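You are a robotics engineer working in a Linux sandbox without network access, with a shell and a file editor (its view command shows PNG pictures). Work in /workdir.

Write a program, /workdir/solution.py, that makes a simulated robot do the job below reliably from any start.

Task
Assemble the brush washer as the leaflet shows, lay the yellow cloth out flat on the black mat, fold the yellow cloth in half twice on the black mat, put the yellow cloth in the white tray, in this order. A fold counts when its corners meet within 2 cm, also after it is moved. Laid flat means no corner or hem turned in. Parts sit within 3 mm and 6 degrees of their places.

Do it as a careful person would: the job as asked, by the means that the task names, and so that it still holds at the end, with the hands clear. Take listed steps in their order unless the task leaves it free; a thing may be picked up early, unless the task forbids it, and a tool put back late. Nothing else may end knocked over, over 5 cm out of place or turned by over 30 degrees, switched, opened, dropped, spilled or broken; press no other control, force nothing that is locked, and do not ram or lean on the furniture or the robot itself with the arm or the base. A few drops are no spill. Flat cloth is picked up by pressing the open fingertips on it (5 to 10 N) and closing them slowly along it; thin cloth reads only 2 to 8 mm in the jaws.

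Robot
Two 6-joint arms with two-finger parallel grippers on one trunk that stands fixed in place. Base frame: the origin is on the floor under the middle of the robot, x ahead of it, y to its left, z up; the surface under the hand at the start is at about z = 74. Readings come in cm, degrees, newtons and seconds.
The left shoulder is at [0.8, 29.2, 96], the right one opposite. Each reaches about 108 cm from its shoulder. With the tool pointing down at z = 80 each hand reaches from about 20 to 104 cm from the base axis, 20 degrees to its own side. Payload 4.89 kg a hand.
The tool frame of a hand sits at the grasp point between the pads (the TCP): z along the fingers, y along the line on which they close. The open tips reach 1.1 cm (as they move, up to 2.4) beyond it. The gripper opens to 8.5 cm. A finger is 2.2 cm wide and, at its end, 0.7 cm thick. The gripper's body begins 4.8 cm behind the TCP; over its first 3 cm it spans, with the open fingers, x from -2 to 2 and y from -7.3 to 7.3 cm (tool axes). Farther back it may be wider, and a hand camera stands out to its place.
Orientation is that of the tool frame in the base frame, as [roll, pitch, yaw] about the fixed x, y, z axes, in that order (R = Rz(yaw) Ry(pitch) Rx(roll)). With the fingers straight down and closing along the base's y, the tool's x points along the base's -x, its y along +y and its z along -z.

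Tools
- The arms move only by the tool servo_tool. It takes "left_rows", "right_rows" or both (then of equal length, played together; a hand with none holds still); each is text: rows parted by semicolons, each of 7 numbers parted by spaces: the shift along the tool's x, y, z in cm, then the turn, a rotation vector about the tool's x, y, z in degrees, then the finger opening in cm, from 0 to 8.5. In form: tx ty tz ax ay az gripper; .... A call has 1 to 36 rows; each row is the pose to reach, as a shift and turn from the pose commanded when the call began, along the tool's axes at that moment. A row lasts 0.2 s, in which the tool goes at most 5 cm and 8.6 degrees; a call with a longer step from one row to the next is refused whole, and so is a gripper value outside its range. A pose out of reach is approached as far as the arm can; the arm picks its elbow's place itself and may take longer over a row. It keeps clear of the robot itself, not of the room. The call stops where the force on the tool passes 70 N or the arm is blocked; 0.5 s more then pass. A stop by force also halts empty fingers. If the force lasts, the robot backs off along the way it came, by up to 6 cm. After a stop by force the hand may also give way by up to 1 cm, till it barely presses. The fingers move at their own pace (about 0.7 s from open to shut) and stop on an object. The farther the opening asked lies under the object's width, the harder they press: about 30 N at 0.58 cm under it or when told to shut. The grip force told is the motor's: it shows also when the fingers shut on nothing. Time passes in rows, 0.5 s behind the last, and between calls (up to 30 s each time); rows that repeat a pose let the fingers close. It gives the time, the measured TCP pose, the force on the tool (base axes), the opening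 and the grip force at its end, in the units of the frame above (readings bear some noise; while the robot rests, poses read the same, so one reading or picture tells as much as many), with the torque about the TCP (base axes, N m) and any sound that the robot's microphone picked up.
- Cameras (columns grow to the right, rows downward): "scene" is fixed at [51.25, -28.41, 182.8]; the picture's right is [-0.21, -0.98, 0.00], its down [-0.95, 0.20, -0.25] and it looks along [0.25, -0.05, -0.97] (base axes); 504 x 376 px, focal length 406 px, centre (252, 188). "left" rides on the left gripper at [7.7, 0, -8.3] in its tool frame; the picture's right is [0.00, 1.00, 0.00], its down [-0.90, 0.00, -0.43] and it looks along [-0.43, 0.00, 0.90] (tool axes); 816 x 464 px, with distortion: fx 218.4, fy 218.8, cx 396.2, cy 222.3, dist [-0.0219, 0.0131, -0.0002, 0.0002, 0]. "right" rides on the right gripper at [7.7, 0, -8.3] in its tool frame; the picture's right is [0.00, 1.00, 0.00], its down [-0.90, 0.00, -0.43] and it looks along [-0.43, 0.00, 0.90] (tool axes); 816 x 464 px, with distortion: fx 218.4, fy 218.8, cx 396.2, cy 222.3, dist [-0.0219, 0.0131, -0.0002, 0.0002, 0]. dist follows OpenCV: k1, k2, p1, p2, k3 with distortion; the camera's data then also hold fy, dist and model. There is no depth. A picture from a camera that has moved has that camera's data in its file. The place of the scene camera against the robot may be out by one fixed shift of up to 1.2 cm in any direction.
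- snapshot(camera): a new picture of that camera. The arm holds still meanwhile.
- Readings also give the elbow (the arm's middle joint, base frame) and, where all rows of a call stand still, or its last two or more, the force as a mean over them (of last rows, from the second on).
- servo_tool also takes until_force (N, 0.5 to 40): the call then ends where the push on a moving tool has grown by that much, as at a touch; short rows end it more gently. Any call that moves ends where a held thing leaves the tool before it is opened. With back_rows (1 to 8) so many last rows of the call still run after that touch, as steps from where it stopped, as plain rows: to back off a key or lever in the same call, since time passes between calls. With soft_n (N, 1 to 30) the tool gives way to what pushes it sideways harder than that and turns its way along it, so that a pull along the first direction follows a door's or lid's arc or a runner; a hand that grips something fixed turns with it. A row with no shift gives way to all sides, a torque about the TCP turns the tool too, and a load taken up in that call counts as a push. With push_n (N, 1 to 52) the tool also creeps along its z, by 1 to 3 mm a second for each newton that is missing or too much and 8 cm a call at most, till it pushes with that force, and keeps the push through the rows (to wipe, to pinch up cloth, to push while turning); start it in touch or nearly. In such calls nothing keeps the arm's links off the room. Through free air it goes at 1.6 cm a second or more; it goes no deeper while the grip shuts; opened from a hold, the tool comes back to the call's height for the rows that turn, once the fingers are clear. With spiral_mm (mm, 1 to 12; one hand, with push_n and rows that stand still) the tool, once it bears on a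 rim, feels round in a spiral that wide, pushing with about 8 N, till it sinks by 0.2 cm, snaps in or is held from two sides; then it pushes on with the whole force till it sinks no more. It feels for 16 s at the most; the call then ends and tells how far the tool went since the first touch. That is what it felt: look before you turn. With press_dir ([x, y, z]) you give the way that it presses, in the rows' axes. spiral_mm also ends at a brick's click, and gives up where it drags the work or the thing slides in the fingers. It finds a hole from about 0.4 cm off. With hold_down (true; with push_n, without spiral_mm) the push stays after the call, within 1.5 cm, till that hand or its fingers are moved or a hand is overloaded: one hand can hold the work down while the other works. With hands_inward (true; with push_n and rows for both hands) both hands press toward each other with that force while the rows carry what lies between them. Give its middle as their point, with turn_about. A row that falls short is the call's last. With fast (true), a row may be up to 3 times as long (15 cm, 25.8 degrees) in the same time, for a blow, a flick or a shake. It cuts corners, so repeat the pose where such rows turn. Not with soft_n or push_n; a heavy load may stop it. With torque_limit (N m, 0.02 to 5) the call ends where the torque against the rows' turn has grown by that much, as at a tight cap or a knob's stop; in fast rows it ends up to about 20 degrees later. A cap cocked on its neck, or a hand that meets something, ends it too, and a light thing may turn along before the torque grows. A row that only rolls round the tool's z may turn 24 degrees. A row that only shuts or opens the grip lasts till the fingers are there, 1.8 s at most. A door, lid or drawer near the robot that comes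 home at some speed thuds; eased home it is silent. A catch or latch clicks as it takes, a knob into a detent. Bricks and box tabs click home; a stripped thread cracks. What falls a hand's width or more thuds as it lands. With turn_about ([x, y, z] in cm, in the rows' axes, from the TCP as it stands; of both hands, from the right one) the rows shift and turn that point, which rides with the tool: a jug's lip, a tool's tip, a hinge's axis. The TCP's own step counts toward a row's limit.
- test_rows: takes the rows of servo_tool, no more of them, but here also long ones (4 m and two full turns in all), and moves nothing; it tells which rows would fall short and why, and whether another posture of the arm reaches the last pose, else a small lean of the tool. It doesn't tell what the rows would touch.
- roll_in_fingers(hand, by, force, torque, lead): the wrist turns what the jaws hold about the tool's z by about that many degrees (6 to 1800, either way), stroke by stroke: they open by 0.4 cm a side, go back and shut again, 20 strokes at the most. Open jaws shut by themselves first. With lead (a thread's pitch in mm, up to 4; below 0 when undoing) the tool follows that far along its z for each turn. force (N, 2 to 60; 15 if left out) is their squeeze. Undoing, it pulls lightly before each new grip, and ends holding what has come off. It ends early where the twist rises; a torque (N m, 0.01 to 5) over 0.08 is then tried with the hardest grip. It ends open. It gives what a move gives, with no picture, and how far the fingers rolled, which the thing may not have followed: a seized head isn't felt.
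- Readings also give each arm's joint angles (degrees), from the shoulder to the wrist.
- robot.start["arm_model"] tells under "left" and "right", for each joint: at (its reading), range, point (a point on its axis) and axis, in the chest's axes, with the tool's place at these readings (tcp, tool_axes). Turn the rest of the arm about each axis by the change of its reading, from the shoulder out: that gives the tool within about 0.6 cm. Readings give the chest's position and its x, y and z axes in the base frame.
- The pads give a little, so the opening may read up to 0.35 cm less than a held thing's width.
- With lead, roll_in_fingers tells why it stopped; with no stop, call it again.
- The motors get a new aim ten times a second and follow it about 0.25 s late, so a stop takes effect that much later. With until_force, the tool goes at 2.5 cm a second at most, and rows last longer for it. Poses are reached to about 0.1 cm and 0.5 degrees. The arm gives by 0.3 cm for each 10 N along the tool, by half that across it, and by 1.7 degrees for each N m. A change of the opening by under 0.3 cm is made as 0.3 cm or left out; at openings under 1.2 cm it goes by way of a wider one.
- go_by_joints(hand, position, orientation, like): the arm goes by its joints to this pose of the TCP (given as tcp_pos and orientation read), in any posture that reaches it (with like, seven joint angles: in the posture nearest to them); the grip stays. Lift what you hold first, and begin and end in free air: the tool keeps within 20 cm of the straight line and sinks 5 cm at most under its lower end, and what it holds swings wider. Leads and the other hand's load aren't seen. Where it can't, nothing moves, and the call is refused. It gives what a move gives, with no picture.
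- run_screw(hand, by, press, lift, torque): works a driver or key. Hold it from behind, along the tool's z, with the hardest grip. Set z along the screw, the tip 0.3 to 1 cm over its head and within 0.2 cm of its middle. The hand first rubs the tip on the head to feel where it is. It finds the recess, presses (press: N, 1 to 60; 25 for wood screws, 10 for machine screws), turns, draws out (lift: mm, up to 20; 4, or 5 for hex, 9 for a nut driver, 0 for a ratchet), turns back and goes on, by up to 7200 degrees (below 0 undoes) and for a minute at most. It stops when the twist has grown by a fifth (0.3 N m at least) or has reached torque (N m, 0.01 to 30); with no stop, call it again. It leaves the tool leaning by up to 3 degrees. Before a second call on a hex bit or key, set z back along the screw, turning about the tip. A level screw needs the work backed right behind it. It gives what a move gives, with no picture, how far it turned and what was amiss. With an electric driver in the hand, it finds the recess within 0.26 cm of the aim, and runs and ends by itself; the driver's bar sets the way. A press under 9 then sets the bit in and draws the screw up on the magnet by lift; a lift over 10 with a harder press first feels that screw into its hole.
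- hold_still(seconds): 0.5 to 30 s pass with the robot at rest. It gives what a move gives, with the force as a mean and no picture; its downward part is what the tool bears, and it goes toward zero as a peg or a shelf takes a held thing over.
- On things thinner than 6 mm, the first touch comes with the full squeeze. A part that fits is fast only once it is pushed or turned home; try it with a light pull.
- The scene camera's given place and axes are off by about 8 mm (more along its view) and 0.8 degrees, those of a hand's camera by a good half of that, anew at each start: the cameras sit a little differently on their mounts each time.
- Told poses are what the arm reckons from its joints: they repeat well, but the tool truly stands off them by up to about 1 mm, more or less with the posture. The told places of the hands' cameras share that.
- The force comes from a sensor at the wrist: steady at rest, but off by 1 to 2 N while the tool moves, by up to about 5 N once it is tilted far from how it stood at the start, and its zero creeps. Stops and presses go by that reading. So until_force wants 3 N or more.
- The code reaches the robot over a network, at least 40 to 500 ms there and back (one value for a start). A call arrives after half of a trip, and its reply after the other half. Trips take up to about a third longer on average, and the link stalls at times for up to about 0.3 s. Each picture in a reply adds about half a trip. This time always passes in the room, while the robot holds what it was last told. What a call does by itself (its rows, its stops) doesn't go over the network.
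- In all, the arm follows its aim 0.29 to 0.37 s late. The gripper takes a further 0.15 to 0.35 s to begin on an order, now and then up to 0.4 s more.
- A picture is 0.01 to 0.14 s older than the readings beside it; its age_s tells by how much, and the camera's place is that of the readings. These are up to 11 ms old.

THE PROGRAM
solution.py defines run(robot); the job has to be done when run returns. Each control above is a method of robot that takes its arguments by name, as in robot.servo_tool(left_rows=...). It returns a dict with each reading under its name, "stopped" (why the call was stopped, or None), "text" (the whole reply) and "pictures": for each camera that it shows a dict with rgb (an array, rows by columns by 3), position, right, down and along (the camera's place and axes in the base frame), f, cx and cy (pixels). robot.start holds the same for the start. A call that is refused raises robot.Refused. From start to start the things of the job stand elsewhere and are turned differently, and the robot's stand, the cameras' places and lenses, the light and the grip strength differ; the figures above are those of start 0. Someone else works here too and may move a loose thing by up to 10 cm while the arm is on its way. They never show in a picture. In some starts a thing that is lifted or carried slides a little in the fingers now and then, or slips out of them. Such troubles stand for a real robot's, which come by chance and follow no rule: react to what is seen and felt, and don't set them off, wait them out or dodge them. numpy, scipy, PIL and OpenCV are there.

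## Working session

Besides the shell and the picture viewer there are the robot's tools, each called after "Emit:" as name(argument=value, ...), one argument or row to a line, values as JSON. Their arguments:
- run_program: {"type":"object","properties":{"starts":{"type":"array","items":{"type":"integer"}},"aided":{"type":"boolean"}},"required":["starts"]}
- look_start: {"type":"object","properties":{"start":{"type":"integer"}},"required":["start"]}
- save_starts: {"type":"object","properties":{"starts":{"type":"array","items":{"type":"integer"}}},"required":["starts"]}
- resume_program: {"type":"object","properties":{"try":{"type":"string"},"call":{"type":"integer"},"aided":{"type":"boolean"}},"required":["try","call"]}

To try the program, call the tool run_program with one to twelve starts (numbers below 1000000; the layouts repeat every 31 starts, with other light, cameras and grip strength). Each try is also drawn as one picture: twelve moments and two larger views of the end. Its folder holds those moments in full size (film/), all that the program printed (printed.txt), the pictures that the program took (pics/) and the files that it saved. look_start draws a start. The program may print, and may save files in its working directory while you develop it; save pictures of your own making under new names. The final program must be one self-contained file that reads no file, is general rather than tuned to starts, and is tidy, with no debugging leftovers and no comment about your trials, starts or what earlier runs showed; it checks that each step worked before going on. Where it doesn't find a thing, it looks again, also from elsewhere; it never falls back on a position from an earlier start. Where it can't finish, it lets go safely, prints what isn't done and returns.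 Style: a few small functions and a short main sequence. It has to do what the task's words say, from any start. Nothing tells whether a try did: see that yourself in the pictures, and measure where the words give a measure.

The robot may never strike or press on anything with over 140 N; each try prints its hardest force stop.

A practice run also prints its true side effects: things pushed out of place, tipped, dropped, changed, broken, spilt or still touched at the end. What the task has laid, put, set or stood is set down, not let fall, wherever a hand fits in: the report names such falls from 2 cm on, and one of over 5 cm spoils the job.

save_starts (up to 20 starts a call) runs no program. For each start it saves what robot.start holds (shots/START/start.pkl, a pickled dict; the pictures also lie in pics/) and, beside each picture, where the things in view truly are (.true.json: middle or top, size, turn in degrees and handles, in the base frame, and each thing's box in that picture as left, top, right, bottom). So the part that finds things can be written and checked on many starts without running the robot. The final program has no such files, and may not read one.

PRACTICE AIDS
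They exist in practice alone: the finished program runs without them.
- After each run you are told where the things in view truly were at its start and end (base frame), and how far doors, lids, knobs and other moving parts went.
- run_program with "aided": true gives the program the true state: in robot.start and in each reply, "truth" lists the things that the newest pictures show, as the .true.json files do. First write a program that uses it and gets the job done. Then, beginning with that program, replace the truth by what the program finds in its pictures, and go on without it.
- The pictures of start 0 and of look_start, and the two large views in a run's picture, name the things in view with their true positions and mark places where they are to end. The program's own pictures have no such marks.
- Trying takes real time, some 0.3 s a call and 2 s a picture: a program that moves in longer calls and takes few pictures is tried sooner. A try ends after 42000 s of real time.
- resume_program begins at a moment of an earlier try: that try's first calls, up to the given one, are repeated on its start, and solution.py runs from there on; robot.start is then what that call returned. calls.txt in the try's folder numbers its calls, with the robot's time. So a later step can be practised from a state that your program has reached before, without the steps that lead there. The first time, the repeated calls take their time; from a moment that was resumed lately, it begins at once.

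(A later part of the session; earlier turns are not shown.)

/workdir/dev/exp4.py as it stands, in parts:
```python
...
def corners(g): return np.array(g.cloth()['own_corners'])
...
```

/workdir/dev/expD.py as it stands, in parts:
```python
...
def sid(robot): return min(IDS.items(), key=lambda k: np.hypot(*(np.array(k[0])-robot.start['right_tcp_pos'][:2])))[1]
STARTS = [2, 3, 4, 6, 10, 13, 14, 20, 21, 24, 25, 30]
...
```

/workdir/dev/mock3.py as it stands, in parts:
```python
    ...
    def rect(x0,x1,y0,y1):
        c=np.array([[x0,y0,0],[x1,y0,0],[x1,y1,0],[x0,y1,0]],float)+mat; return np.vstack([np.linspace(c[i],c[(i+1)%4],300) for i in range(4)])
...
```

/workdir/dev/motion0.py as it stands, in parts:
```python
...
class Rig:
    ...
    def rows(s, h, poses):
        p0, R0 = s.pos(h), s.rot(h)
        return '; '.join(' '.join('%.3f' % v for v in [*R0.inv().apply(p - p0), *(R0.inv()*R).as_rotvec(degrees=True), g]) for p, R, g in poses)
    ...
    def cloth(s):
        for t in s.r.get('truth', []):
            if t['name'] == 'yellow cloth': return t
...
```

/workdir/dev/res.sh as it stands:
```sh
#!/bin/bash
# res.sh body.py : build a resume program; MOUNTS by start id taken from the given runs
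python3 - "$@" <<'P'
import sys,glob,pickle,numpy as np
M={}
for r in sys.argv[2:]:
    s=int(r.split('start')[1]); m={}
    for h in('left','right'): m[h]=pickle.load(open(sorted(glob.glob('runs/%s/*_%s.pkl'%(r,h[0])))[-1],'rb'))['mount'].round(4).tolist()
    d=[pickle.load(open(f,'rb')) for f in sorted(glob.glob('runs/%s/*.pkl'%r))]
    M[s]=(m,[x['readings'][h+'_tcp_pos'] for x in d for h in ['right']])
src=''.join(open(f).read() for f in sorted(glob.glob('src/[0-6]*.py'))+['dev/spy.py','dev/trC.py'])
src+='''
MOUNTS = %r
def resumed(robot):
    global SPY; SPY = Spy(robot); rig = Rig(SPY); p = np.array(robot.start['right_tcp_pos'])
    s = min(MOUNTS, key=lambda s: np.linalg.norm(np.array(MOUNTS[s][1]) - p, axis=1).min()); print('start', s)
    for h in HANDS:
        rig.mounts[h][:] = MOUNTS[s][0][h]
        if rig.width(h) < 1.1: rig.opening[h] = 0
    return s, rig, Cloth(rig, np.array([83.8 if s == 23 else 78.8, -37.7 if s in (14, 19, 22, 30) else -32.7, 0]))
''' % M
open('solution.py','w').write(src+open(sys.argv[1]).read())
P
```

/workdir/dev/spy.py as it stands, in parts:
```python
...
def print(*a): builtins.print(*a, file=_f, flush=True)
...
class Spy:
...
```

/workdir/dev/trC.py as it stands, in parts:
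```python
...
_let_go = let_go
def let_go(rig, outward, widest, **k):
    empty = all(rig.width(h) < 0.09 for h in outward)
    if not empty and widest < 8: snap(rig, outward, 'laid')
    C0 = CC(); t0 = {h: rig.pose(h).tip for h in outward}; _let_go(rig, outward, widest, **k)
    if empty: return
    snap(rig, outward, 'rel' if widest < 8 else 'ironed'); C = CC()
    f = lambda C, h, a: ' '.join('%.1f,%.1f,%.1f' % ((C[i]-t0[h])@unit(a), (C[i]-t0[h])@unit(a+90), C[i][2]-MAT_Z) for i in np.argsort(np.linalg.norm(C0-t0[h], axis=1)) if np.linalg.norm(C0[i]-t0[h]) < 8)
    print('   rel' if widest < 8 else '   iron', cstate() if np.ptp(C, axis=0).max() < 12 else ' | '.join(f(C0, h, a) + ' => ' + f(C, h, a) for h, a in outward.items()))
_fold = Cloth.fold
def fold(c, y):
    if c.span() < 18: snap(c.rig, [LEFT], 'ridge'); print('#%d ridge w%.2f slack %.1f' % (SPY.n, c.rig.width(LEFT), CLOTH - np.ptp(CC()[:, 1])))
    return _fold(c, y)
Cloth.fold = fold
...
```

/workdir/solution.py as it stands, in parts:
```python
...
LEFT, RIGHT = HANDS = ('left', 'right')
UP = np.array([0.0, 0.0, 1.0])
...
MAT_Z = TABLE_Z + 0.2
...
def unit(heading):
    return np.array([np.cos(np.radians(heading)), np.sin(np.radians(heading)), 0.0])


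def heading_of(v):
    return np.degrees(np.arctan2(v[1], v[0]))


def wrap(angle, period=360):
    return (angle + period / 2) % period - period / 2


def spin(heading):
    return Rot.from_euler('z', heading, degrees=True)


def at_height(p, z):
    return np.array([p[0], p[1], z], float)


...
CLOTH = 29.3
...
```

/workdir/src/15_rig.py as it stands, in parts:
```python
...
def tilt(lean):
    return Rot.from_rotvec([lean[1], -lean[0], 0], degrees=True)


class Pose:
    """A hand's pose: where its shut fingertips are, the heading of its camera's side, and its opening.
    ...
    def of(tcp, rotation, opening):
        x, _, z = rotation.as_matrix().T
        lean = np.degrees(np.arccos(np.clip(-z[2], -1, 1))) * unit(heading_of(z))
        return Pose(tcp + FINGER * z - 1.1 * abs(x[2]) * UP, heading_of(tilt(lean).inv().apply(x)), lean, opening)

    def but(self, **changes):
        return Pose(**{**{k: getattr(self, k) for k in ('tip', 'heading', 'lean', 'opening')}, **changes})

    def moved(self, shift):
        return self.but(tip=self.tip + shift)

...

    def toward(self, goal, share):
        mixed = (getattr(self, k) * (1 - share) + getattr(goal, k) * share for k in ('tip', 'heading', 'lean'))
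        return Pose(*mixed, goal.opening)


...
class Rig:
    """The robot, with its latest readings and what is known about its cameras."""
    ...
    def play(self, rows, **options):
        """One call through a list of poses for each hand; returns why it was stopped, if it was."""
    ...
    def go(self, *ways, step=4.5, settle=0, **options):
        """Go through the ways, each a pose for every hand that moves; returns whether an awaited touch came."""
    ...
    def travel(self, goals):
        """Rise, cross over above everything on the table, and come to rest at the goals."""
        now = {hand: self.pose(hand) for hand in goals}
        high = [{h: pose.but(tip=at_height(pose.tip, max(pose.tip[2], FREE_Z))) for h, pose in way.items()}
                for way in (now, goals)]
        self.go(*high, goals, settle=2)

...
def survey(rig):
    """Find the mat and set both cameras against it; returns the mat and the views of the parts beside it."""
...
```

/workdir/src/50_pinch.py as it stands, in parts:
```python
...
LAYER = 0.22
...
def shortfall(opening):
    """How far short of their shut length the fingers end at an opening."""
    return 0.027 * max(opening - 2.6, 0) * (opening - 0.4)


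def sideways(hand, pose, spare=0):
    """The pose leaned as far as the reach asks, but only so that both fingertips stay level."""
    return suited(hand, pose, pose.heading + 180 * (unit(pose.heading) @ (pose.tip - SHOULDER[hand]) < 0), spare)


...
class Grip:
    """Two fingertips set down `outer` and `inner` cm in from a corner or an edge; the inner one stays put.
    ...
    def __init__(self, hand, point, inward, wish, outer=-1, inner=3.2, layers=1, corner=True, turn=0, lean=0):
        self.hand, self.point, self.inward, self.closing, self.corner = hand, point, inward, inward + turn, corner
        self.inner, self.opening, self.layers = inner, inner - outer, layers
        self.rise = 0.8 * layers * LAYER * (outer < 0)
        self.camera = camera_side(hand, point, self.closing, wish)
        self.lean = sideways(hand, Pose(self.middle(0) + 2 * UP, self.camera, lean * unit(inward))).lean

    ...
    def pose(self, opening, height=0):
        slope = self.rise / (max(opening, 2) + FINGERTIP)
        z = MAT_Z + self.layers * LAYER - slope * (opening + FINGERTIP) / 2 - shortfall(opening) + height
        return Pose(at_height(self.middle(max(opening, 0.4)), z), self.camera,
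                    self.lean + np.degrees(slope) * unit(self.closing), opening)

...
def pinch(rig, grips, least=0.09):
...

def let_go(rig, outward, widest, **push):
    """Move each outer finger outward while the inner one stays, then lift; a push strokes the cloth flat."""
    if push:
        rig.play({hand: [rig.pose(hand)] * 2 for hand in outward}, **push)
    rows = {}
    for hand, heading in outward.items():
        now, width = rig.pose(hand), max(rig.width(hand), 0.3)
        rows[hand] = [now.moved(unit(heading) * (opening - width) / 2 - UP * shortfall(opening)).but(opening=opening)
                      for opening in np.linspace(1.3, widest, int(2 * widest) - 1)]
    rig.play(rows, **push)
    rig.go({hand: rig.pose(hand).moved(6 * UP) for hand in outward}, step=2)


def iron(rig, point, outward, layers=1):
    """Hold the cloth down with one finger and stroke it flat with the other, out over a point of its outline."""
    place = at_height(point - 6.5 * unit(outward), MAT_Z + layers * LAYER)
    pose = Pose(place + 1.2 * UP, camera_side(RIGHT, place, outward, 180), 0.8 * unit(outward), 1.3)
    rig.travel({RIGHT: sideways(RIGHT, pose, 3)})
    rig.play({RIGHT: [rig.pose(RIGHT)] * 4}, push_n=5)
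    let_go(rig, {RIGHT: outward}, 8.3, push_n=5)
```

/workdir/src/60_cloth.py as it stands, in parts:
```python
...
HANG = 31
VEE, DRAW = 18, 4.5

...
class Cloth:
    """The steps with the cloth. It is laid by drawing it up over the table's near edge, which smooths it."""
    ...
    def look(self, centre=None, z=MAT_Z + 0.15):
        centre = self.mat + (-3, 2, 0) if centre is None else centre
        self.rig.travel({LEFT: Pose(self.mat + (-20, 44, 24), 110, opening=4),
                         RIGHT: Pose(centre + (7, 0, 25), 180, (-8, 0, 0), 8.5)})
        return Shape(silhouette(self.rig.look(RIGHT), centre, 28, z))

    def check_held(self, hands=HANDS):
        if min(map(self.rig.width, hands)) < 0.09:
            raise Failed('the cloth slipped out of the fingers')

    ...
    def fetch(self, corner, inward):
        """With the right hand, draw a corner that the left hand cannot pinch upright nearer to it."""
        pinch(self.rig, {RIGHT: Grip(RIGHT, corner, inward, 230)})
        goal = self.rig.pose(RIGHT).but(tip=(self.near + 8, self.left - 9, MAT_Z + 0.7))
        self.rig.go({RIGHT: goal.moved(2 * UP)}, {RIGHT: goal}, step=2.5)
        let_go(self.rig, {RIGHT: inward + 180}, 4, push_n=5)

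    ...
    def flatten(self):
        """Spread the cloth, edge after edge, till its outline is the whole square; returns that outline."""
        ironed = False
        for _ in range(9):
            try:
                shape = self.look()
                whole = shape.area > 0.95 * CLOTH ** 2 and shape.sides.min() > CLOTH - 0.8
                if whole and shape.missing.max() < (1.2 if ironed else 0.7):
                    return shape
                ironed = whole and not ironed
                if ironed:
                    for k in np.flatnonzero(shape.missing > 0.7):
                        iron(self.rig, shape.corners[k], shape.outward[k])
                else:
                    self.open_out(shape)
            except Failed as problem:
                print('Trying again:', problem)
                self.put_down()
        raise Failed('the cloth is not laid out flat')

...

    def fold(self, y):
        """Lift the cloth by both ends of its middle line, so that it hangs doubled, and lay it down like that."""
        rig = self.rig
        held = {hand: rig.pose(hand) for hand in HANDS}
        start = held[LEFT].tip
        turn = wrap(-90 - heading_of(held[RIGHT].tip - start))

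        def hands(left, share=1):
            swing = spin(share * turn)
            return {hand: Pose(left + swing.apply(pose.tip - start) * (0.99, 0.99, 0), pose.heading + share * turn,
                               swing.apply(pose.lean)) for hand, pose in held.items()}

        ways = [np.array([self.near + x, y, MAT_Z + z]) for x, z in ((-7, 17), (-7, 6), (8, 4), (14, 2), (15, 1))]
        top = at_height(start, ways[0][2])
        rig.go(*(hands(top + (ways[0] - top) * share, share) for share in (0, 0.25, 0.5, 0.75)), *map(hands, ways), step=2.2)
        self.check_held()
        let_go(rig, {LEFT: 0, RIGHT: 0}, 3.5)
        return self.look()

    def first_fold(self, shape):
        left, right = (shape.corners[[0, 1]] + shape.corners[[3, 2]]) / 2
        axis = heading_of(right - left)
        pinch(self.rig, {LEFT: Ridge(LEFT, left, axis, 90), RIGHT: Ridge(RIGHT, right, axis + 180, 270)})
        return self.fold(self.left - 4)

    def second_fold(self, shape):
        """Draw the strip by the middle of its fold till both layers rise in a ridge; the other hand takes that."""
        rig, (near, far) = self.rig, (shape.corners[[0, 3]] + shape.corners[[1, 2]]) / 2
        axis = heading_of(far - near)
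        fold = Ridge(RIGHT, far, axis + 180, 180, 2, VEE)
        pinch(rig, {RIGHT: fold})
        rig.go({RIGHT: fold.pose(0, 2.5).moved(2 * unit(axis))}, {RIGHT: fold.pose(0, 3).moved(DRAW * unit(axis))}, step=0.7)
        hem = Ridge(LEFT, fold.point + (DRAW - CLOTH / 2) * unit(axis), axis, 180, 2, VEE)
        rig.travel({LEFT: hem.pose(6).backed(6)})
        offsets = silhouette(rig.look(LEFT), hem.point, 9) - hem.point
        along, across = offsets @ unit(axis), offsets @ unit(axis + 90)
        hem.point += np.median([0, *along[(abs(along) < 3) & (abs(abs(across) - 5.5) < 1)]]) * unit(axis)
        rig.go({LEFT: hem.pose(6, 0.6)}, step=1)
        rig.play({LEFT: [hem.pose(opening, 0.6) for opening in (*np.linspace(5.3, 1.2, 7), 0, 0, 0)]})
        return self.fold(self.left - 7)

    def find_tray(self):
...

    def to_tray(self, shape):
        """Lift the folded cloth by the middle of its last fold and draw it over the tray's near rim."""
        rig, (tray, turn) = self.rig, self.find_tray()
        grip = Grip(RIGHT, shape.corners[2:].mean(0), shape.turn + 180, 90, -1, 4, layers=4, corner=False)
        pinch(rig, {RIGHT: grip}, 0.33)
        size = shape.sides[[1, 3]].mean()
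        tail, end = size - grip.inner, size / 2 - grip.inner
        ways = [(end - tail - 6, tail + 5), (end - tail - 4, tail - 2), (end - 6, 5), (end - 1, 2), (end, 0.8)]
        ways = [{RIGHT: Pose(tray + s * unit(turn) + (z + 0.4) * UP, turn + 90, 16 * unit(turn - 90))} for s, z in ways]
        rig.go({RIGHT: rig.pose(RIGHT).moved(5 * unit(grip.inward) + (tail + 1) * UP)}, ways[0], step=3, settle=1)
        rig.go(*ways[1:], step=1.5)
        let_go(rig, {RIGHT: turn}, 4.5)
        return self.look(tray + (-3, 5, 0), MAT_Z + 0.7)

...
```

View /workdir/viz/a.png

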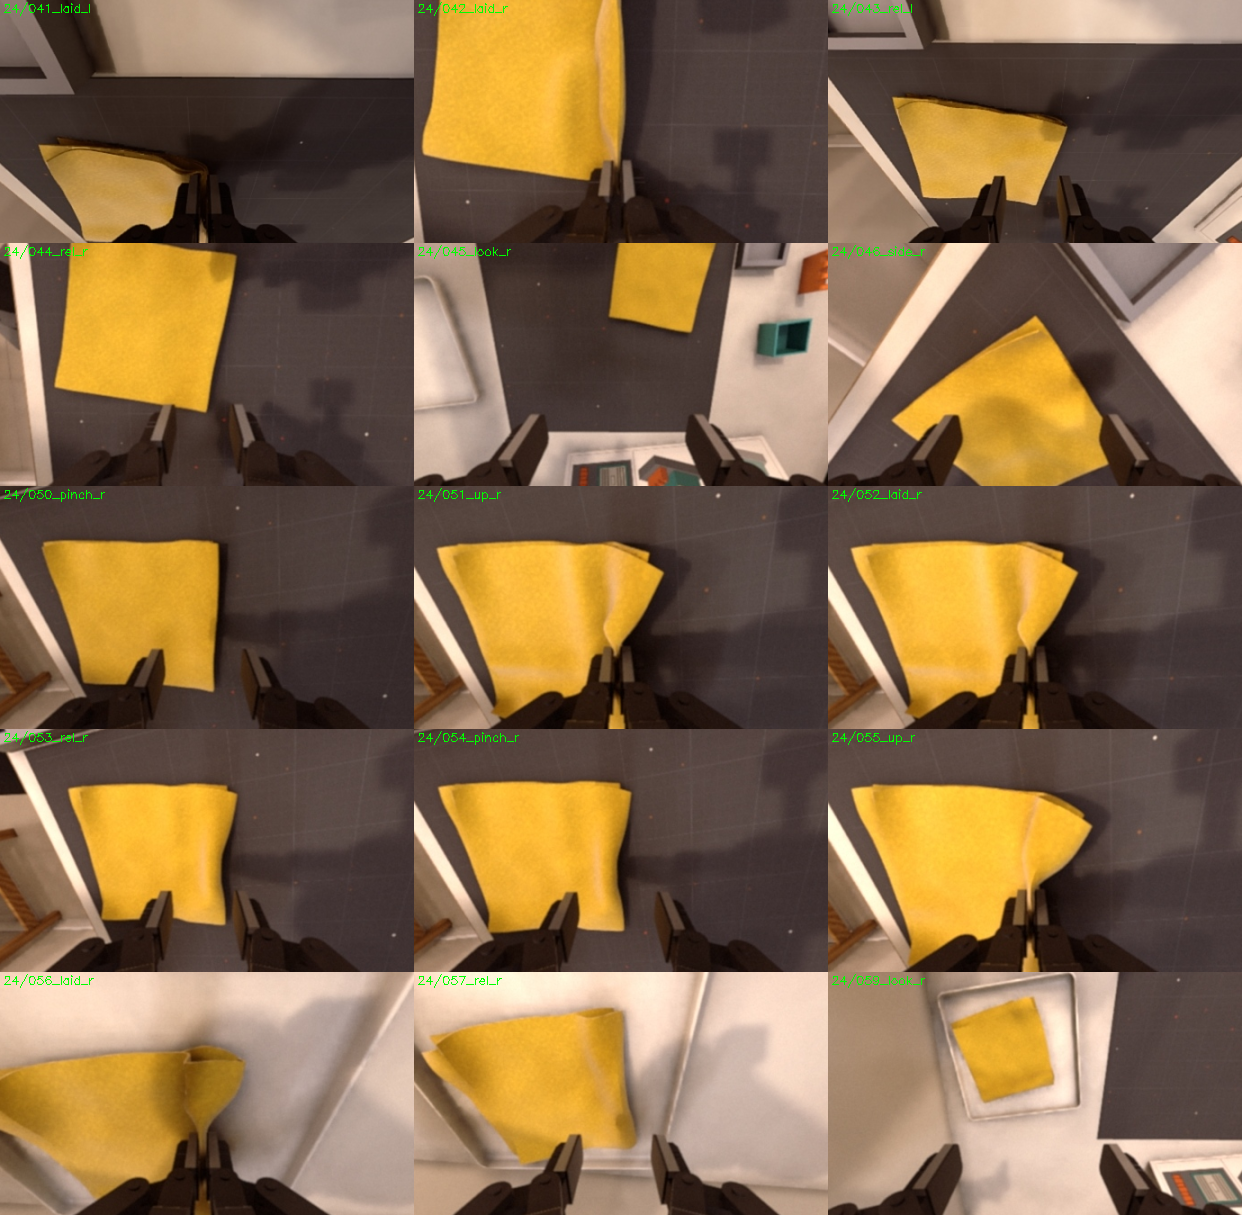

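```bash
cd /workdir; cp -r src dev/src_016; python3 - <<'P'
import re
def sub(f,a,b):
    s=open(f).read(); assert s.count(a)==1,(f,a,s.count(a)); open(f,'w').write(s.replace(a,b))
sub('src/15_rig.py','''    def toward(self, goal, share):''','''    def tipped(self, lean):
        turned = Pose.of(self.tcp, tilt(lean) * self.rotation, self.opening)
        return turned.but(tip=self.tip, heading=self.heading + wrap(turned.heading - self.heading))

    def toward(self, goal, share):''')
sub('src/50_pinch.py','self.rise = 0.8 * layers * LAYER * (outer < 0)','self.rise = (0.11 + 0.06 * layers) * (outer < 0)')
sub('src/50_pinch.py','def let_go(rig, outward, widest, **push):','def let_go(rig, outward, widest, aside=(0, 0, 0), **push):')
sub('src/50_pinch.py','''        rows[hand] = [now.moved(unit(heading) * (opening - width) / 2 - UP * shortfall(opening)).but(opening=opening)
                      for opening in np.linspace(1.3, widest, int(2 * widest) - 1)]
    rig.play(rows, **push)
    rig.go({hand: rig.pose(hand).moved(6 * UP) for hand in outward}, step=2)''','''        _, side, down = now.rotation.as_matrix().T
        side = side * np.sign(side @ unit(heading))
        rows[hand] = [now.moved(side * (opening - width) / 2 + down * shortfall(opening)).but(opening=opening)
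                      for opening in np.linspace(1.3, widest, int(2 * widest) - 1)]
    rig.play(rows, **push)
    rig.go(*({hand: rig.pose(hand).moved(aside + z * UP) for hand in outward} for z in (0.3, 6)), step=2)''')
sub('src/50_pinch.py','0.8 * unit(outward), 1.3)','0.25 * unit(outward), 1.3)')
sub('src/60_cloth.py','(self.near + 8, self.left - 9, MAT_Z + 0.7)','(self.near + 6, self.left - 5, MAT_Z + 0.7)')
sub('src/60_cloth.py','''                if whole and shape.missing.max() < (1.2 if ironed else 0.7):
                    return shape''','''                if whole and ironed and shape.missing.max() < 1.2:
                    return shape''')
sub('src/60_cloth.py','''                    for k in np.flatnonzero(shape.missing > 0.7):
                        iron(self.rig, shape.corners[k], shape.outward[k])''','''                    for corner, outward in zip(shape.corners, shape.outward):
                        iron(self.rig, corner, outward)''')
s=open('src/60_cloth.py').read()
a=s.index('    def fold(self, y):'); b=s.index('    def first_fold')
s=s[:a]+'''    def fold(self, y, path, slant=0):
        """Lift the cloth by both ends of its middle line, so that it hangs doubled, and lay it down like that."""
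        rig = self.rig
        held = {hand: rig.pose(hand) for hand in HANDS}
        start = held[LEFT].tip
        turn = wrap(-90 - heading_of(held[RIGHT].tip - start))

        def hands(left, share=1):
            swing = spin(share * turn)
            return {hand: Pose(left + swing.apply(pose.tip - start) * (0.99, 0.99, 0), pose.heading + share * turn,
                               swing.apply(pose.lean)).tipped(share * slant * unit(0)) for hand, pose in held.items()}

        ways = [np.array([self.near + x, y, MAT_Z + z]) for x, z in path]
        top = at_height(start, ways[0][2])
        rig.go(*(hands(top + (ways[0] - top) * share ** 2, share) for share in (0, 0.25, 0.5, 0.75)), *map(hands, ways), step=2.2)
        self.check_held()
        let_go(rig, {LEFT: 0, RIGHT: 0}, 3.5, -slant / 10 * unit(0))
        return self.look()

'''+s[b:]
s=s.replace('return self.fold(self.left - 4)','return self.fold(self.left - 4, OVER_EDGE)')
s=s.replace('return self.fold(self.left - 7)','return self.fold(self.left - 5, *LAY)')
s=s.replace('VEE, DRAW = 18, 4.5','VEE, DRAW = 18, 3.5\nOVER_EDGE = ((-7, 17), (-7, 6), (8, 4), (14, 2), (15, 1))\nHOMEWARD = ((30, 15), (25, 11.5), (14, 8), (8, 1.6), (7, 1))')
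s=s.replace('pinch(rig, {RIGHT: fold})','pinch(rig, {RIGHT: fold}, 0.28)')
a=s.index('    def to_tray'); b=s.index('    def pat')
s=s[:a]+'''    def drag(self, grip, tray, turn, stops, rest):
        """Draw the gripped packet low through the stops (place, heading) and let go of it in the tray."""
        rig, now = self.rig, self.rig.pose(RIGHT)
        ways = []
        for place, heading, z in stops:
            lean = np.degrees(np.arcsin(np.clip((self.mat[1] - 34 - place[1]) / 26.5, 0, 1)))
            ways.append({RIGHT: Pose(at_height(place, MAT_Z + z), now.heading + wrap(heading - grip.inward - 180), lean * unit(-90))})
        rig.go(*ways, step=1.5)
        let_go(rig, {RIGHT: stops[-1][1]}, grip.inner + 0.5, rest * unit(stops[-1][1]))
        return self.look(tray + (-3, 5, 0), MAT_Z + 0.7)

    def by_corner(self, shape, k, inner):
        tray, turn = self.find_tray()
        grip = Grip(RIGHT, shape.tips[k], shape.outward[k] + 180, 225 if k == 2 else 135, -1, inner, layers=4)
        pinch(self.rig, {RIGHT: grip}, 0.15)
        start, out = self.rig.pose(RIGHT).tip, turn - 45
        end = tray + (10.3 - inner) * unit(out)
        entry = end - 24 * unit(out - 10)
        first = heading_of(entry - start)
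        stops = [(start + 2.5 * unit(shape.outward[k]), shape.outward[k], 3), ((start + entry) / 2, (first + wrap(shape.outward[k])) / 2, 4),
                 (entry, (first + out) / 2, 5), (end - 8 * unit(out - 5), out - 5, 4), (end - 2 * unit(out), out, 2), (end, out, 1.0)]
        return self.drag(grip, tray, turn, stops, 0)

    def by_edge(self, shape, inner):
        tray, turn = self.find_tray()
        grip = Grip(RIGHT, shape.corners[1:3].mean(0), shape.turn + 90, 180, -1, inner, layers=4, corner=False)
        pinch(self.rig, {RIGHT: grip}, 0.15)
        start, out = self.rig.pose(RIGHT).tip, turn - 90
        end = tray + (7.3 - inner) * unit(out)
        entry = end - 20 * unit(out)
        stops = [(start + 2.5 * unit(shape.turn - 90), shape.turn - 90, 4), ((start + entry) / 2, heading_of(entry - start) / 2 - 45, 5),
                 (entry, out, 6), (end - 8 * unit(out), out, 4.5), (end - 2 * unit(out), out, 2), (end, out, 1.0)]
        return self.drag(grip, tray, turn, stops, 0)

'''+s[b:]
open('src/60_cloth.py','w').write(s)
sub('dev/trC.py','def fold(c, y):','def fold(c, *a):'); sub('dev/trC.py','return _fold(c, y)','return _fold(c, *a)')
sub('dev/trC.py','def let_go(rig, outward, widest, **k):','def let_go(rig, outward, widest, *a, **k):'); sub('dev/trC.py','_let_go(rig, outward, widest, **k)','_let_go(rig, outward, widest, *a, **k)')
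s=open('dev/expD.py').read(); s=s[:s.index('def side')]
open('dev/ids.py.txt','w').write(s)
open('dev/expE.py','w').write(s+'''def profile(cloth, shape):
    SPY.tag = 'side'; c = shape.corners[[0, 3]].mean(0); rig = cloth.rig
    rig.travel({RIGHT: Pose(at_height(c + (0, -3, 0), MAT_Z + 3.5), 90, (0, -20, 0), 8.5)}); rig.look(RIGHT)
def run(robot):
    global SPY, LAY; SPY = Spy(robot); rig = Rig(SPY); k = STARTS.index(sid(robot))
    home = k % 3 > 0; LAY = (HOMEWARD, 45) if home else (OVER_EDGE, 0); edge = k % 4 == 3; inner = (3.3, 4.6)[k // 4 % 2 if edge else k // 2 % 2]; print('home', home, 'edge', edge, inner)
    try:
        mat, views = survey(rig); cloth = Cloth(rig, mat)
        try: shape = cloth.flatten()
        except Failed as e: print('GAVE UP', e); shape = cloth.look()
        if shape.area > 0.9*CLOTH**2:
            shape = cloth.first_fold(shape); shape = cloth.second_fold(shape); profile(cloth, shape)
            shape = cloth.by_edge(shape, inner) if edge else cloth.by_corner(shape, 1 if home else 2, inner)
    except Failed as e: print('GAVE UP', e)
    except Exception: print('CRASH', traceback.format_exc()[-400:])
''')
P
cat src/[0-6]*.py dev/spy.py dev/trC.py dev/expE.py > solution.py; cat dev/mock3.py
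```

```text
exec(open('/workdir/dev/mock2.py').read().split("if __name__")[0])
import cv2
sil0=S.silhouette
def real(f,centre):
    d=pickle.load(open(f,'rb')); d['rgb']=cv2.imread(f[:-3]+'jpg')[:,:,::-1]; return sil0(S.View(d,d['mount']),centre,28)
for k in sys.argv[1:]:
    m=setup(k); mat=np.array(m.T['black mat']['top']); st={'n':0}
    if hasattr(S,'Washer'): S.Washer.assemble=lambda w:0
    def rect(x0,x1,y0,y1):
        c=np.array([[x0,y0,0],[x1,y0,0],[x1,y1,0],[x0,y1,0]],float)+mat; return np.vstack([np.linspace(c[i],c[(i+1)%4],300) for i in range(4)])
    F=sorted(glob.glob('/workdir/runs/011_start%s/*look_r.pkl'%k))
    sq=rect(-18.5,10.8,-10.3,19); cut=sq[(sq-mat)@S.unit(45)<19.6]
    seq=[real(f,mat+(-3,2,0)) for f in F[:2]]+[rect(-18,8,-7,18),cut,sq,rect(-17.5,-3,-11.8,17.5),rect(-18,-3.5,0,14.5),rect(-18,-3.5,0,14.5),rect(-7,7,-43,-29)]
    def sil(view,centre,reach,z=0):
        if reach==28: st['n']+=1; st['P']=seq[min(st['n']-1,len(seq)-1)]
        if reach==9: return rect(-14,1,-9,14)
        return st['P']
    S.silhouette=sil; m.held=0.4; S.print('== start',k); S.run(m); S.print('time',round(m.t))
```

```bash
cd /workdir; python3 - <<'P'
s=open('dev/mock3.py').read()
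s=s.replace("rect(-18,-3.5,0,14.5),rect(-18,-3.5,0,14.5),rect(-7,7,-43,-29)]","rect(-18,-3.5,2,16.5),rect(-7,7,-43,-29)]")
open('dev/mock3.py','w').write(s)
P
timeout 550 python3 dev/mock3.py 2 3 4 6 14 20 30 >/tmp/m.out 2>&1; tail -3 /tmp/m.out; grep '!!\|Trying\|CRASH\|GAVE\|== \|^home\|^time' /tmp/mock/log.txt | cut -c1-200 | head -50; cat dev/mock2.py | head -60
```

```text
== start 2
home False edge False 3.3
time 360
== start 3
home True edge False 3.3
time 359
== start 4
home True edge False 4.6
time 343
== start 6
home False edge True 3.3
time 382
== start 14
home False edge False 4.6
time 363
== start 20
home True edge True 4.6
time 344
== start 30
home True edge True 3.3
time 323
# kinematic stand-in with the parts' truth as vision: catches typos, reach and roll limits
import sys,os,pickle,json,glob,numpy as np
from scipy.spatial.transform import Rotation as Rot
sys.path.insert(0,'/workdir'); os.makedirs('/tmp/mock',exist_ok=True); os.chdir('/tmp/mock')
import solution as S
class Refused(Exception): pass
class M:
    Refused=Refused
    def __init__(s,k):
        st=s.start=pickle.load(open('/workdir/shots/%s/start.pkl'%k,'rb')); s.T={}
        for f in glob.glob('/workdir/shots/%s/pics/*.true.json'%k):
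            for t in json.load(open(f))['things']: s.T.setdefault(t['name'],t)
        s.T['white tray']['centre']=s.T['white tray'].get('top') or s.T['white tray']['centre']
        s.p={h:np.array(st[h+'_tcp_pos']) for h in('left','right')}; s.R={h:Rot.from_euler('xyz',st[h+'_orientation'],degrees=True) for h in s.p}; s.w={h:8.5 for h in s.p}; s.t=0; s.roll={}; s.held=0.3
    def rep(s):
        r=dict(time_s=s.t,stopped=None,text='',truth=list(s.T.values()))
        for h in s.p: r.update({h+'_tcp_pos':s.p[h].tolist(),h+'_orientation':s.R[h].as_euler('xyz',degrees=True).tolist(),h+'_grip_width':max(s.w[h],s.held),h+'_ft_force':[0,0,0],h+'_moment':[0,0,0]})
        return r
    def servo_tool(s,**kw):
        for h in s.p:
            if h+'_rows' not in kw: continue
            A=np.array([[float(x) for x in r.split()] for r in kw[h+'_rows'].split(';')]); assert len(A)<=36
            p0,R0=s.p[h],s.R[h]; bad=set()
            for a in A:
                p=p0+R0.apply(a[:3]); R=R0*Rot.from_rotvec(a[3:6],degrees=True); k=3 if kw.get('fast') else 1
                assert np.linalg.norm(p-s.p[h])<=5.001*k and (s.R[h].inv()*R).magnitude()<=np.radians(8.6*k) and 0<=a[6]<=8.5,(h,a)
                e,ro,_=S.arm_at(h,S.Pose.of(p,R,0))
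                if e>81.3: bad.add('stretch%.1f@%s'%(e,p.round()))
                if abs(ro)>173 or abs(ro-s.roll.get(h,ro))>90: bad.add('roll')
                s.p[h],s.R[h],s.w[h],s.roll[h]=p,R,a[6],ro
            if bad: S.print('!!',h,bad,s.p[h].round(1),'t',round(s.t))
        s.t+=0.2*len(A)+0.8; return s.rep()
    def snapshot(s,camera): return dict(pictures={camera:s.start['pictures'][camera]})
def setup(k):
    m=M(k); S.Spy.snapshot=lambda s,camera: m.snapshot(camera)
    S.find_mat=lambda v: np.array([*m.T['black mat']['top'][:2],0]); S.calibrate=lambda v,mo,mat: mat
    def fp(part,views,low,high,others=()):
        t=m.T[S.NAMES[part.name]]; return 0.9,S.at_height(t['centre'],74),S.spin(t['yaw'])
    S.find_part=fp; S.fit_edges=lambda part,views,p,r,*a,**k:(0.9,p,r); return m
if __name__=='__main__':
    pick=S.Washer.pick
    for k in sys.argv[1:]:
        m=setup(k)
        def pk(w,part,hand,grasp,width): m.held=width; return pick(w,part,hand,grasp,width)
        S.Washer.pick=pk; S.Washer.insert=lambda *a:0; S.print('== start',k); S.run(m); S.print('time',round(m.t))
```

```bash
cd /workdir; cat dev/expE.py > /tmp/body.py; cat >> /tmp/body.py <<'P'
run0 = run
def run(robot):
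    if robot.start['time_s'] < 1: return run0(robot)
    s, rig, cloth = resumed(robot)
    try:
        shape = cloth.look(); profile(cloth, shape); cloth.by_corner(shape, 2, 3.3)
    except Failed as e: print('GAVE UP', e)
    except Exception: print('CRASH', traceback.format_exc()[-400:])
P
bash dev/res.sh /tmp/body.py 016_start24; python3 -c "import solution" ; sed -n 124,129p runs/016_start24/calls.txt | cut -c1-100
```

```text
124 226.1 s snapshot
125 226.2 s snapshot
126 230.7 s servo_tool
127 230.8 s snapshot
128 233.9 s servo_tool
129 234.0 s snapshot
```

Emit:
run_program(
  starts=[2,3,4,6,10,13,14,20,21,24,25,30],
  aided=true,
)

```text
start 2: the program ran to its end; ended at 650 s after 296 calls; force stops 0; side effects: none; picture: runs/017_start2/film.png
truly, at the start (base frame, cm): brush washer base middle [77.4, -1.0, 75.1], turned 80.0 degrees; rinsing tank middle [97.3, 5.1, 76.2], turned -111.0 degrees; scrubbing plate middle [90.2, -3.6, 76.9], turned -139.0 degrees; notched brush rest middle [63.1, 2.0, 76.0], turned 159.0 degrees; yellow cloth middle [76.8, -36.0, 76.1], its own corners [[78.8, -34.5, 74.3], [85.7, -38.9, 74.3], [68.5, -42.4, 74.3], [68.2, -25.2, 74.4]], 28% lying open; black mat top [78.8, -32.7, 74.2], turned -90.0 degrees; white tray top [81.1, -69.1, 74.4], turned -96.0 degrees
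truly, at the end (base frame, cm): brush washer base middle [77.4, -1.0, 75.1], turned 80.0 degrees; rinsing tank middle [97.3, 5.1, 76.2], turned -111.0 degrees; scrubbing plate middle [90.2, -3.6, 76.9], turned -139.0 degrees; notched brush rest middle [63.1, 2.0, 76.0], turned 159.0 degrees; yellow cloth middle [83.4, -68.2, 74.8], its own corners [[79.7, -59.6, 77.2], [79.5, -60.0, 75.7], [79.5, -59.3, 75.1], [80.7, -58.9, 74.8]], 26% lying open; black mat top [78.8, -32.7, 74.2], turned -90.0 degrees; white tray top [81.1, -69.1, 74.4], turned -96.0 degrees; white tray middle [81.1, -69.1, 75.0], turned -96.0 degrees

start 3: the program ran to its end; ended at 353 s after 180 calls; force stops 0; side effects: none; picture: runs/017_start3/film.png
truly, at the start (base frame, cm): brush washer base middle [79.3, -4.2, 75.1], turned 172.0 degrees; rinsing tank middle [77.7, 6.8, 76.2], turned 46.0 degrees; scrubbing plate middle [96.3, -2.1, 76.9], turned -111.0 degrees; notched brush rest middle [63.7, -6.1, 76.0], turned 18.0 degrees; yellow cloth middle [75.8, -39.8, 75.8], its own corners [[77.2, -36.4, 74.3], [82.3, -41.8, 74.3], [69.0, -48.9, 74.3], [64.2, -30.6, 74.3]], 29% lying open; black mat top [78.8, -32.7, 74.2], turned -90.0 degrees; white tray top [77.0, -70.5, 74.4], turned -90.0 degrees
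truly, at the end (base frame, cm): brush washer base middle [79.3, -4.2, 75.1], turned 172.0 degrees; rinsing tank middle [77.7, 6.8, 76.2], turned 46.0 degrees; scrubbing plate middle [96.3, -2.1, 76.9], turned -111.0 degrees; notched brush rest middle [63.7, -6.1, 76.0], turned 18.0 degrees; yellow cloth middle [77.0, -72.0, 74.9], its own corners [[67.3, -69.2, 74.7], [70.7, -65.3, 74.5], [73.3, -62.2, 74.5], [67.2, -67.8, 75.1]], 31% lying open; black mat top [78.8, -32.7, 74.2], turned -90.0 degrees; white tray top [77.0, -70.5, 74.4], turned -90.0 degrees; white tray middle [77.0, -70.5, 75.0], turned -90.0 degrees

start 4: the program ran to its end; ended at 605 s after 280 calls; force stops 0; side effects: none; picture: runs/017_start4/film.png
truly, at the start (base frame, cm): brush washer base middle [95.9, -5.4, 75.1], turned 36.0 degrees; rinsing tank middle [74.0, -1.4, 76.2], turned 67.0 degrees; scrubbing plate middle [89.9, 7.4, 76.9], turned -108.0 degrees; notched brush rest middle [61.6, 4.5, 76.0], turned 134.0 degrees; yellow cloth middle [77.4, -35.5, 75.9], its own corners [[77.7, -32.4, 74.3], [82.9, -37.8, 74.3], [68.5, -41.6, 74.3], [68.2, -24.4, 74.4]], 31% lying open; black mat top [78.8, -32.7, 74.2], turned -90.0 degrees; white tray top [81.1, -68.4, 74.4], turned -83.0 degrees; sepia wash bottle cap middle [76.2, 82.3, 82.2], turned -89.0 degrees; grey paint bottle cap middle [74.1, 85.5, 84.5], turned -84.0 degrees; sepia wash bottle middle [76.2, 82.3, 79.4], turned -89.0 degrees; thin dark resin sliver middle [65.3, 86.7, 76.1], turned -60.0 degrees; grey paint bottle middle [74.1, 85.5, 80.5], turned -84.0 degrees; green paintbrush middle [58.5, 89.8, 76.3], turned -62.0 degrees; black paint bottle cap middle [71.5, 91.9, 82.3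], turned 94.0 degrees; black paint bottle middle [71.5, 91.9, 79.4], turned 94.0 degrees; yellow flat paintbrush middle [76.7, 87.1, 76.5], turned 156.0 degrees
truly, at the end (base frame, cm): brush washer base middle [95.9, -5.4, 75.1], turned 36.0 degrees; rinsing tank middle [74.0, -1.4, 76.2], turned 67.0 degrees; scrubbing plate middle [89.9, 7.4, 76.9], turned -108.0 degrees; notched brush rest middle [61.6, 4.5, 76.0], turned 134.0 degrees; yellow cloth middle [79.7, -68.3, 74.8], its own corners [[73.2, -60.6, 74.7], [71.8, -61.8, 75.0], [72.1, -63.3, 76.4], [72.4, -62.0, 74.9]], 28% lying open; black mat top [78.8, -32.7, 74.2], turned -90.0 degrees; white tray top [81.1, -68.4, 74.4], turned -83.0 degrees; white tray middle [81.1, -68.4, 75.0], turned -83.0 degrees

start 6: the program ran to its end; ended at 504 s after 251 calls; force stops 0; side effects: none; picture: runs/017_start6/film.png
truly, at the start (base frame, cm): brush washer base middle [78.7, 4.7, 75.1], turned 57.0 degrees; rinsing tank middle [72.9, -10.4, 76.3], turned -130.0 degrees; scrubbing plate middle [65.7, 0.1, 76.9], turned -42.0 degrees; notched brush rest middle [94.6, -1.1, 76.0], turned 25.0 degrees; yellow cloth middle [75.8, -28.9, 76.0], its own corners [[78.2, -25.5, 74.3], [81.0, -32.3, 74.3], [66.4, -36.9, 74.3], [67.7, -15.9, 74.5]], 36% lying open; black mat top [78.8, -32.7, 74.2], turned -90.0 degrees; white tray top [78.5, -69.9, 74.4], turned -84.0 degrees; white tray middle [78.5, -69.9, 75.0], turned -84.0 degrees
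truly, at the end (base frame, cm): brush washer base middle [78.7, 4.7, 75.1], turned 57.0 degrees; rinsing tank middle [75.6, -12.4, 76.4], turned -112.0 degrees; scrubbing plate middle [65.7, 0.1, 76.9], turned -42.0 degrees; notched brush rest middle [94.6, -1.1, 76.0], turned 25.0 degrees; yellow cloth middle [67.2, -31.9, 74.1], its own corners [[55.2, -46.4, 72.2], [81.8, -45.8, 75.9], [70.3, -22.7, 74.4], [54.8, -17.8, 70.1]], 80% lying open; black mat top [78.8, -32.7, 74.2], turned -90.0 degrees; white tray top [78.5, -69.9, 74.4], turned -84.0 degrees; brush washer leaflet middle [111.5, -10.1, 87.3], turned -92.0 degrees

start 10: the program ran to its end; ended at 335 s after 155 calls; force stops 0; side effects: none; picture: runs/017_start10/film.png
truly, at the start (base frame, cm): brush washer base middle [65.8, -6.0, 75.1], turned 90.0 degrees; rinsing tank middle [83.0, -2.3, 76.2], turned -106.0 degrees; scrubbing plate middle [95.2, 4.9, 76.9], turned -68.0 degrees; notched brush rest middle [75.8, 8.2, 76.0], turned 83.0 degrees; yellow cloth middle [77.4, -27.8, 76.1], its own corners [[77.7, -25.7, 74.3], [85.7, -29.8, 74.3], [71.3, -37.2, 74.3], [67.0, -18.4, 74.3]], 31% lying open; black mat top [78.8, -32.7, 74.2], turned -90.0 degrees; white tray top [82.2, -67.7, 74.4], turned -87.0 degrees; white tray middle [82.2, -67.7, 75.0], turned -87.0 degrees
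truly, at the end (base frame, cm): brush washer base middle [65.8, -6.0, 75.1], turned 90.0 degrees; rinsing tank middle [83.0, -2.3, 76.2], turned -106.0 degrees; scrubbing plate middle [95.2, 4.9, 76.9], turned -68.0 degrees; notched brush rest middle [75.8, 8.2, 76.0], turned 83.0 degrees; yellow cloth middle [83.1, -67.9, 74.9], its own corners [[75.2, -63.0, 75.5], [74.1, -62.1, 74.5], [79.5, -57.6, 74.7], [75.2, -63.9, 75.4]], 30% lying open; black mat top [78.8, -32.7, 74.2], turned -90.0 degrees; white tray top [82.2, -67.7, 74.4], turned -87.0 degrees; white tray middle [82.2, -67.7, 75.0], turned -87.0 degrees

start 13: the program ran to its end; ended at 345 s after 174 calls; force stops 0; side effects: none; picture: runs/017_start13/film.png
truly, at the start (base frame, cm): brush washer base middle [71.6, 2.9, 75.1], turned 167.0 degrees; rinsing tank middle [95.8, 2.1, 76.2], turned -77.0 degrees; scrubbing plate middle [79.7, -6.2, 76.9], turned -69.0 degrees; notched brush rest middle [83.2, 1.7, 76.0], turned -48.0 degrees; yellow cloth middle [77.7, -30.5, 75.8], its own corners [[77.1, -28.9, 74.3], [84.1, -30.0, 74.3], [72.6, -41.5, 74.3], [65.3, -22.8, 74.3]], 33% lying open; black mat top [78.8, -32.7, 74.2], turned -90.0 degrees; white tray top [73.1, -67.8, 74.4], turned -82.0 degrees; white tray middle [73.1, -67.8, 75.0], turned -82.0 degrees
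truly, at the end (base frame, cm): brush washer base middle [71.6, 2.9, 75.1], turned 167.0 degrees; rinsing tank middle [95.8, 2.1, 76.2], turned -77.0 degrees; scrubbing plate middle [79.7, -6.2, 76.9], turned -69.0 degrees; notched brush rest middle [83.2, 1.7, 76.0], turned -48.0 degrees; yellow cloth middle [72.4, -68.6, 74.8], its own corners [[63.3, -64.7, 75.1], [64.3, -63.3, 74.5], [64.5, -62.3, 74.9], [65.4, -62.9, 75.8]], 27% lying open; black mat top [78.8, -32.7, 74.2], turned -90.0 degrees; white tray top [73.1, -67.8, 74.4], turned -82.0 degrees; white tray middle [73.1, -67.8, 75.0], turned -82.0 degrees

start 14: the program ran to its end; ended at 572 s after 291 calls; force stops 0; side effects: none; picture: runs/017_start14/film.png
truly, at the start (base frame, cm): brush washer base middle [65.7, -6.8, 75.1], turned 150.0 degrees; rinsing tank middle [89.3, -8.2, 76.2], turned -153.0 degrees; scrubbing plate middle [80.8, -13.7, 76.9], turned 180.0 degrees; notched brush rest middle [91.4, 0.2, 76.0], turned 134.0 degrees; yellow cloth middle [81.9, -36.6, 75.6], its own corners [[83.5, -34.8, 74.3], [87.0, -41.1, 74.3], [71.2, -40.3, 74.3], [75.9, -23.7, 74.4]], 29% lying open; black mat top [78.8, -37.7, 74.2], turned -90.0 degrees; white tray top [72.1, -73.2, 74.4], turned -90.0 degrees
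truly, at the end (base frame, cm): brush washer base middle [65.7, -6.8, 75.1], turned 150.0 degrees; rinsing tank middle [89.3, -8.2, 76.2], turned -153.0 degrees; scrubbing plate middle [80.8, -13.7, 76.9], turned 180.0 degrees; notched brush rest middle [91.4, 0.2, 76.0], turned 134.0 degrees; yellow cloth middle [71.6, -74.5, 74.9], its own corners [[63.2, -68.3, 75.1], [64.1, -67.8, 74.9], [65.9, -66.9, 74.5], [65.5, -68.1, 75.2]], 27% lying open; black mat top [78.8, -37.7, 74.2], turned -90.0 degrees; white tray top [72.1, -73.2, 74.4], turned -90.0 degrees; white tray middle [72.1, -73.2, 75.0], turned -90.0 degrees

start 20: the program ran to its end; ended at 337 s after 166 calls; force stops 0; side effects: none; picture: runs/017_start20/film.png
truly, at the start (base frame, cm): brush washer base middle [66.7, -9.2, 75.2], turned -75.0 degrees; rinsing tank middle [65.3, 4.6, 76.2], turned -132.0 degrees; scrubbing plate middle [94.7, -1.1, 76.9], turned 76.0 degrees; notched brush rest middle [85.7, 4.9, 76.0], turned 149.0 degrees; yellow cloth middle [82.8, -37.5, 76.3], its own corners [[82.5, -33.9, 74.3], [89.5, -36.7, 74.3], [77.6, -48.2, 74.3], [70.1, -30.7, 74.5]], 31% lying open; black mat top [78.8, -32.7, 74.2], turned -90.0 degrees; white tray top [80.7, -66.8, 74.4], turned -92.0 degrees
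truly, at the end (base frame, cm): brush washer base middle [66.9, -8.9, 75.2], turned -75.0 degrees; rinsing tank middle [65.3, 4.6, 76.2], turned -132.0 degrees; scrubbing plate middle [94.7, -1.1, 76.9], turned 76.0 degrees; notched brush rest middle [85.7, 4.9, 76.0], turned 149.0 degrees; yellow cloth middle [80.9, -65.7, 74.8], its own corners [[87.8, -59.3, 75.5], [88.0, -58.4, 74.5], [88.8, -59.3, 74.7], [87.8, -60.4, 75.8]], 26% lying open; black mat top [78.8, -32.7, 74.2], turned -90.0 degrees; white tray top [80.7, -66.8, 74.4], turned -92.0 degrees; white tray middle [80.7, -66.8, 75.0], turned -92.0 degrees

start 21: the program ran to its end; ended at 410 s after 184 calls; force stops 0; side effects: none; picture: runs/017_start21/film.png
truly, at the start (base frame, cm): brush washer base middle [81.4, -2.9, 75.1], turned -48.0 degrees; rinsing tank middle [76.4, 10.6, 76.2], turned -136.0 degrees; scrubbing plate middle [96.4, 3.6, 76.9], turned 142.0 degrees; notched brush rest middle [67.8, 6.1, 76.0], turned 63.0 degrees; yellow cloth middle [80.6, -29.9, 75.9], its own corners [[80.0, -26.3, 74.3], [86.4, -29.6, 74.3], [75.0, -39.9, 74.3], [67.1, -23.5, 74.3]], 33% lying open; black mat top [78.8, -32.7, 74.2], turned -90.0 degrees; white tray top [79.6, -68.9, 74.4], turned -76.0 degrees; white tray middle [79.6, -68.9, 75.0], turned -76.0 degrees
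truly, at the end (base frame, cm): brush washer base middle [81.4, -2.9, 75.1], turned -48.0 degrees; rinsing tank middle [76.4, 10.6, 76.2], turned -136.0 degrees; scrubbing plate middle [96.4, 3.6, 76.9], turned 142.0 degrees; notched brush rest middle [67.8, 6.1, 76.0], turned 63.0 degrees; yellow cloth middle [80.1, -68.7, 74.8], its own corners [[70.4, -64.1, 74.5], [72.5, -60.9, 74.5], [73.5, -62.4, 74.7], [75.3, -62.5, 75.6]], 29% lying open; black mat top [78.8, -32.7, 74.2], turned -90.0 degrees; white tray top [79.6, -68.9, 74.4], turned -76.0 degrees; white tray middle [79.6, -68.9, 75.0], turned -76.0 degrees

start 24: the program ran to its end; ended at 518 s after 274 calls; force stops 0; side effects: none; picture: runs/017_start24/film.png
truly, at the start (base frame, cm): brush washer base middle [62.8, -8.1, 75.1], turned -179.0 degrees; rinsing tank middle [79.1, -2.5, 76.2], turned -82.0 degrees; scrubbing plate middle [69.9, 11.1, 76.9], turned 108.0 degrees; notched brush rest middle [69.4, 0.4, 76.0], turned 97.0 degrees; yellow cloth middle [79.3, -35.6, 76.0], its own corners [[78.9, -32.8, 74.6], [84.4, -36.6, 74.3], [73.1, -44.7, 74.3], [66.3, -28.5, 74.4]], 33% lying open; black mat top [78.8, -32.7, 74.2], turned -90.0 degrees; white tray top [81.8, -70.2, 74.4], turned -83.0 degrees; white tray middle [81.8, -70.2, 75.0], turned -83.0 degrees
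truly, at the end (base frame, cm): brush washer base middle [62.8, -8.1, 75.1], turned -179.0 degrees; rinsing tank middle [79.1, -2.5, 76.2], turned -82.0 degrees; scrubbing plate middle [69.9, 11.1, 76.9], turned 108.0 degrees; notched brush rest middle [69.4, 0.4, 76.0], turned 97.0 degrees; yellow cloth middle [82.6, -69.7, 74.8], its own corners [[75.8, -62.3, 74.9], [76.0, -62.3, 74.7], [76.5, -62.1, 74.5], [76.3, -62.4, 75.3]], 26% lying open; black mat top [78.8, -32.7, 74.2], turned -90.0 degrees; white tray top [81.8, -70.2, 74.4], turned -83.0 degrees; white tray middle [81.8, -70.2, 75.0], turned -83.0 degrees

start 25: the program ran to its end; ended at 668 s after 348 calls; force stops 2, the hardest at 80 N; side effects: none; picture: runs/017_start25/film.png
truly, at the start (base frame, cm): brush washer base middle [92.8, 1.1, 75.1], turned -14.0 degrees; rinsing tank middle [79.9, -7.9, 76.2], turned -124.0 degrees; scrubbing plate middle [76.5, 3.7, 76.9], turned 176.0 degrees; notched brush rest middle [63.2, 10.2, 76.0], turned -126.0 degrees; yellow cloth middle [80.5, -28.7, 76.0], its own corners [[79.8, -28.2, 74.3], [86.4, -30.3, 74.3], [75.7, -38.8, 74.3], [67.7, -22.2, 74.4]], 31% lying open; black mat top [78.8, -32.7, 74.2], turned -90.0 degrees; white tray top [79.3, -70.5, 74.4], turned -93.0 degrees
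truly, at the end (base frame, cm): brush washer base middle [92.8, 1.1, 75.1], turned -14.0 degrees; rinsing tank middle [79.9, -7.9, 76.2], turned -124.0 degrees; scrubbing plate middle [76.5, 3.7, 76.9], turned 176.0 degrees; notched brush rest middle [63.2, 10.2, 76.0], turned -126.0 degrees; yellow cloth middle [77.9, -71.7, 74.8], its own corners [[70.9, -65.4, 76.2], [70.7, -65.0, 74.5], [70.1, -65.7, 74.5], [71.5, -67.3, 75.2]], 26% lying open; black mat top [78.8, -32.7, 74.2], turned -90.0 degrees; white tray top [79.3, -70.5, 74.4], turned -93.0 degrees; white tray middle [79.3, -70.5, 75.0], turned -93.0 degrees

start 30: the program ran to its end; ended at 451 s after 237 calls; force stops 0; side effects: none; picture: runs/017_start30/film.png
truly, at the start (base frame, cm): brush washer base middle [78.3, -6.8, 75.1], turned -92.0 degrees; rinsing tank middle [98.0, 2.1, 76.2], turned 46.0 degrees; scrubbing plate middle [76.1, 4.2, 76.9], turned -57.0 degrees; notched brush rest middle [90.2, -10.4, 76.0], turned 21.0 degrees; yellow cloth middle [82.6, -39.1, 76.1], its own corners [[84.7, -37.3, 74.3], [88.0, -43.2, 74.3], [73.0, -41.4, 74.3], [73.9, -27.8, 74.4]], 26% lying open; black mat top [78.8, -37.7, 74.2], turned -90.0 degrees; white tray top [77.1, -74.4, 74.4], turned -104.0 degrees
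truly, at the end (base frame, cm): brush washer base middle [78.3, -6.8, 75.1], turned -92.0 degrees; rinsing tank middle [98.0, 2.1, 76.2], turned 46.0 degrees; scrubbing plate middle [76.1, 4.2, 76.9], turned -57.0 degrees; notched brush rest middle [90.2, -10.4, 76.0], turned 21.0 degrees; yellow cloth middle [77.8, -73.4, 74.9], its own corners [[86.4, -68.9, 75.1], [86.1, -68.8, 75.3], [86.0, -68.7, 76.0], [85.0, -67.7, 75.3]], 27% lying open; black mat top [78.8, -37.7, 74.2], turned -90.0 degrees; white tray top [77.1, -74.4, 74.4], turned -104.0 degrees; white tray middle [77.1, -74.4, 75.0], turned -104.0 degrees
```

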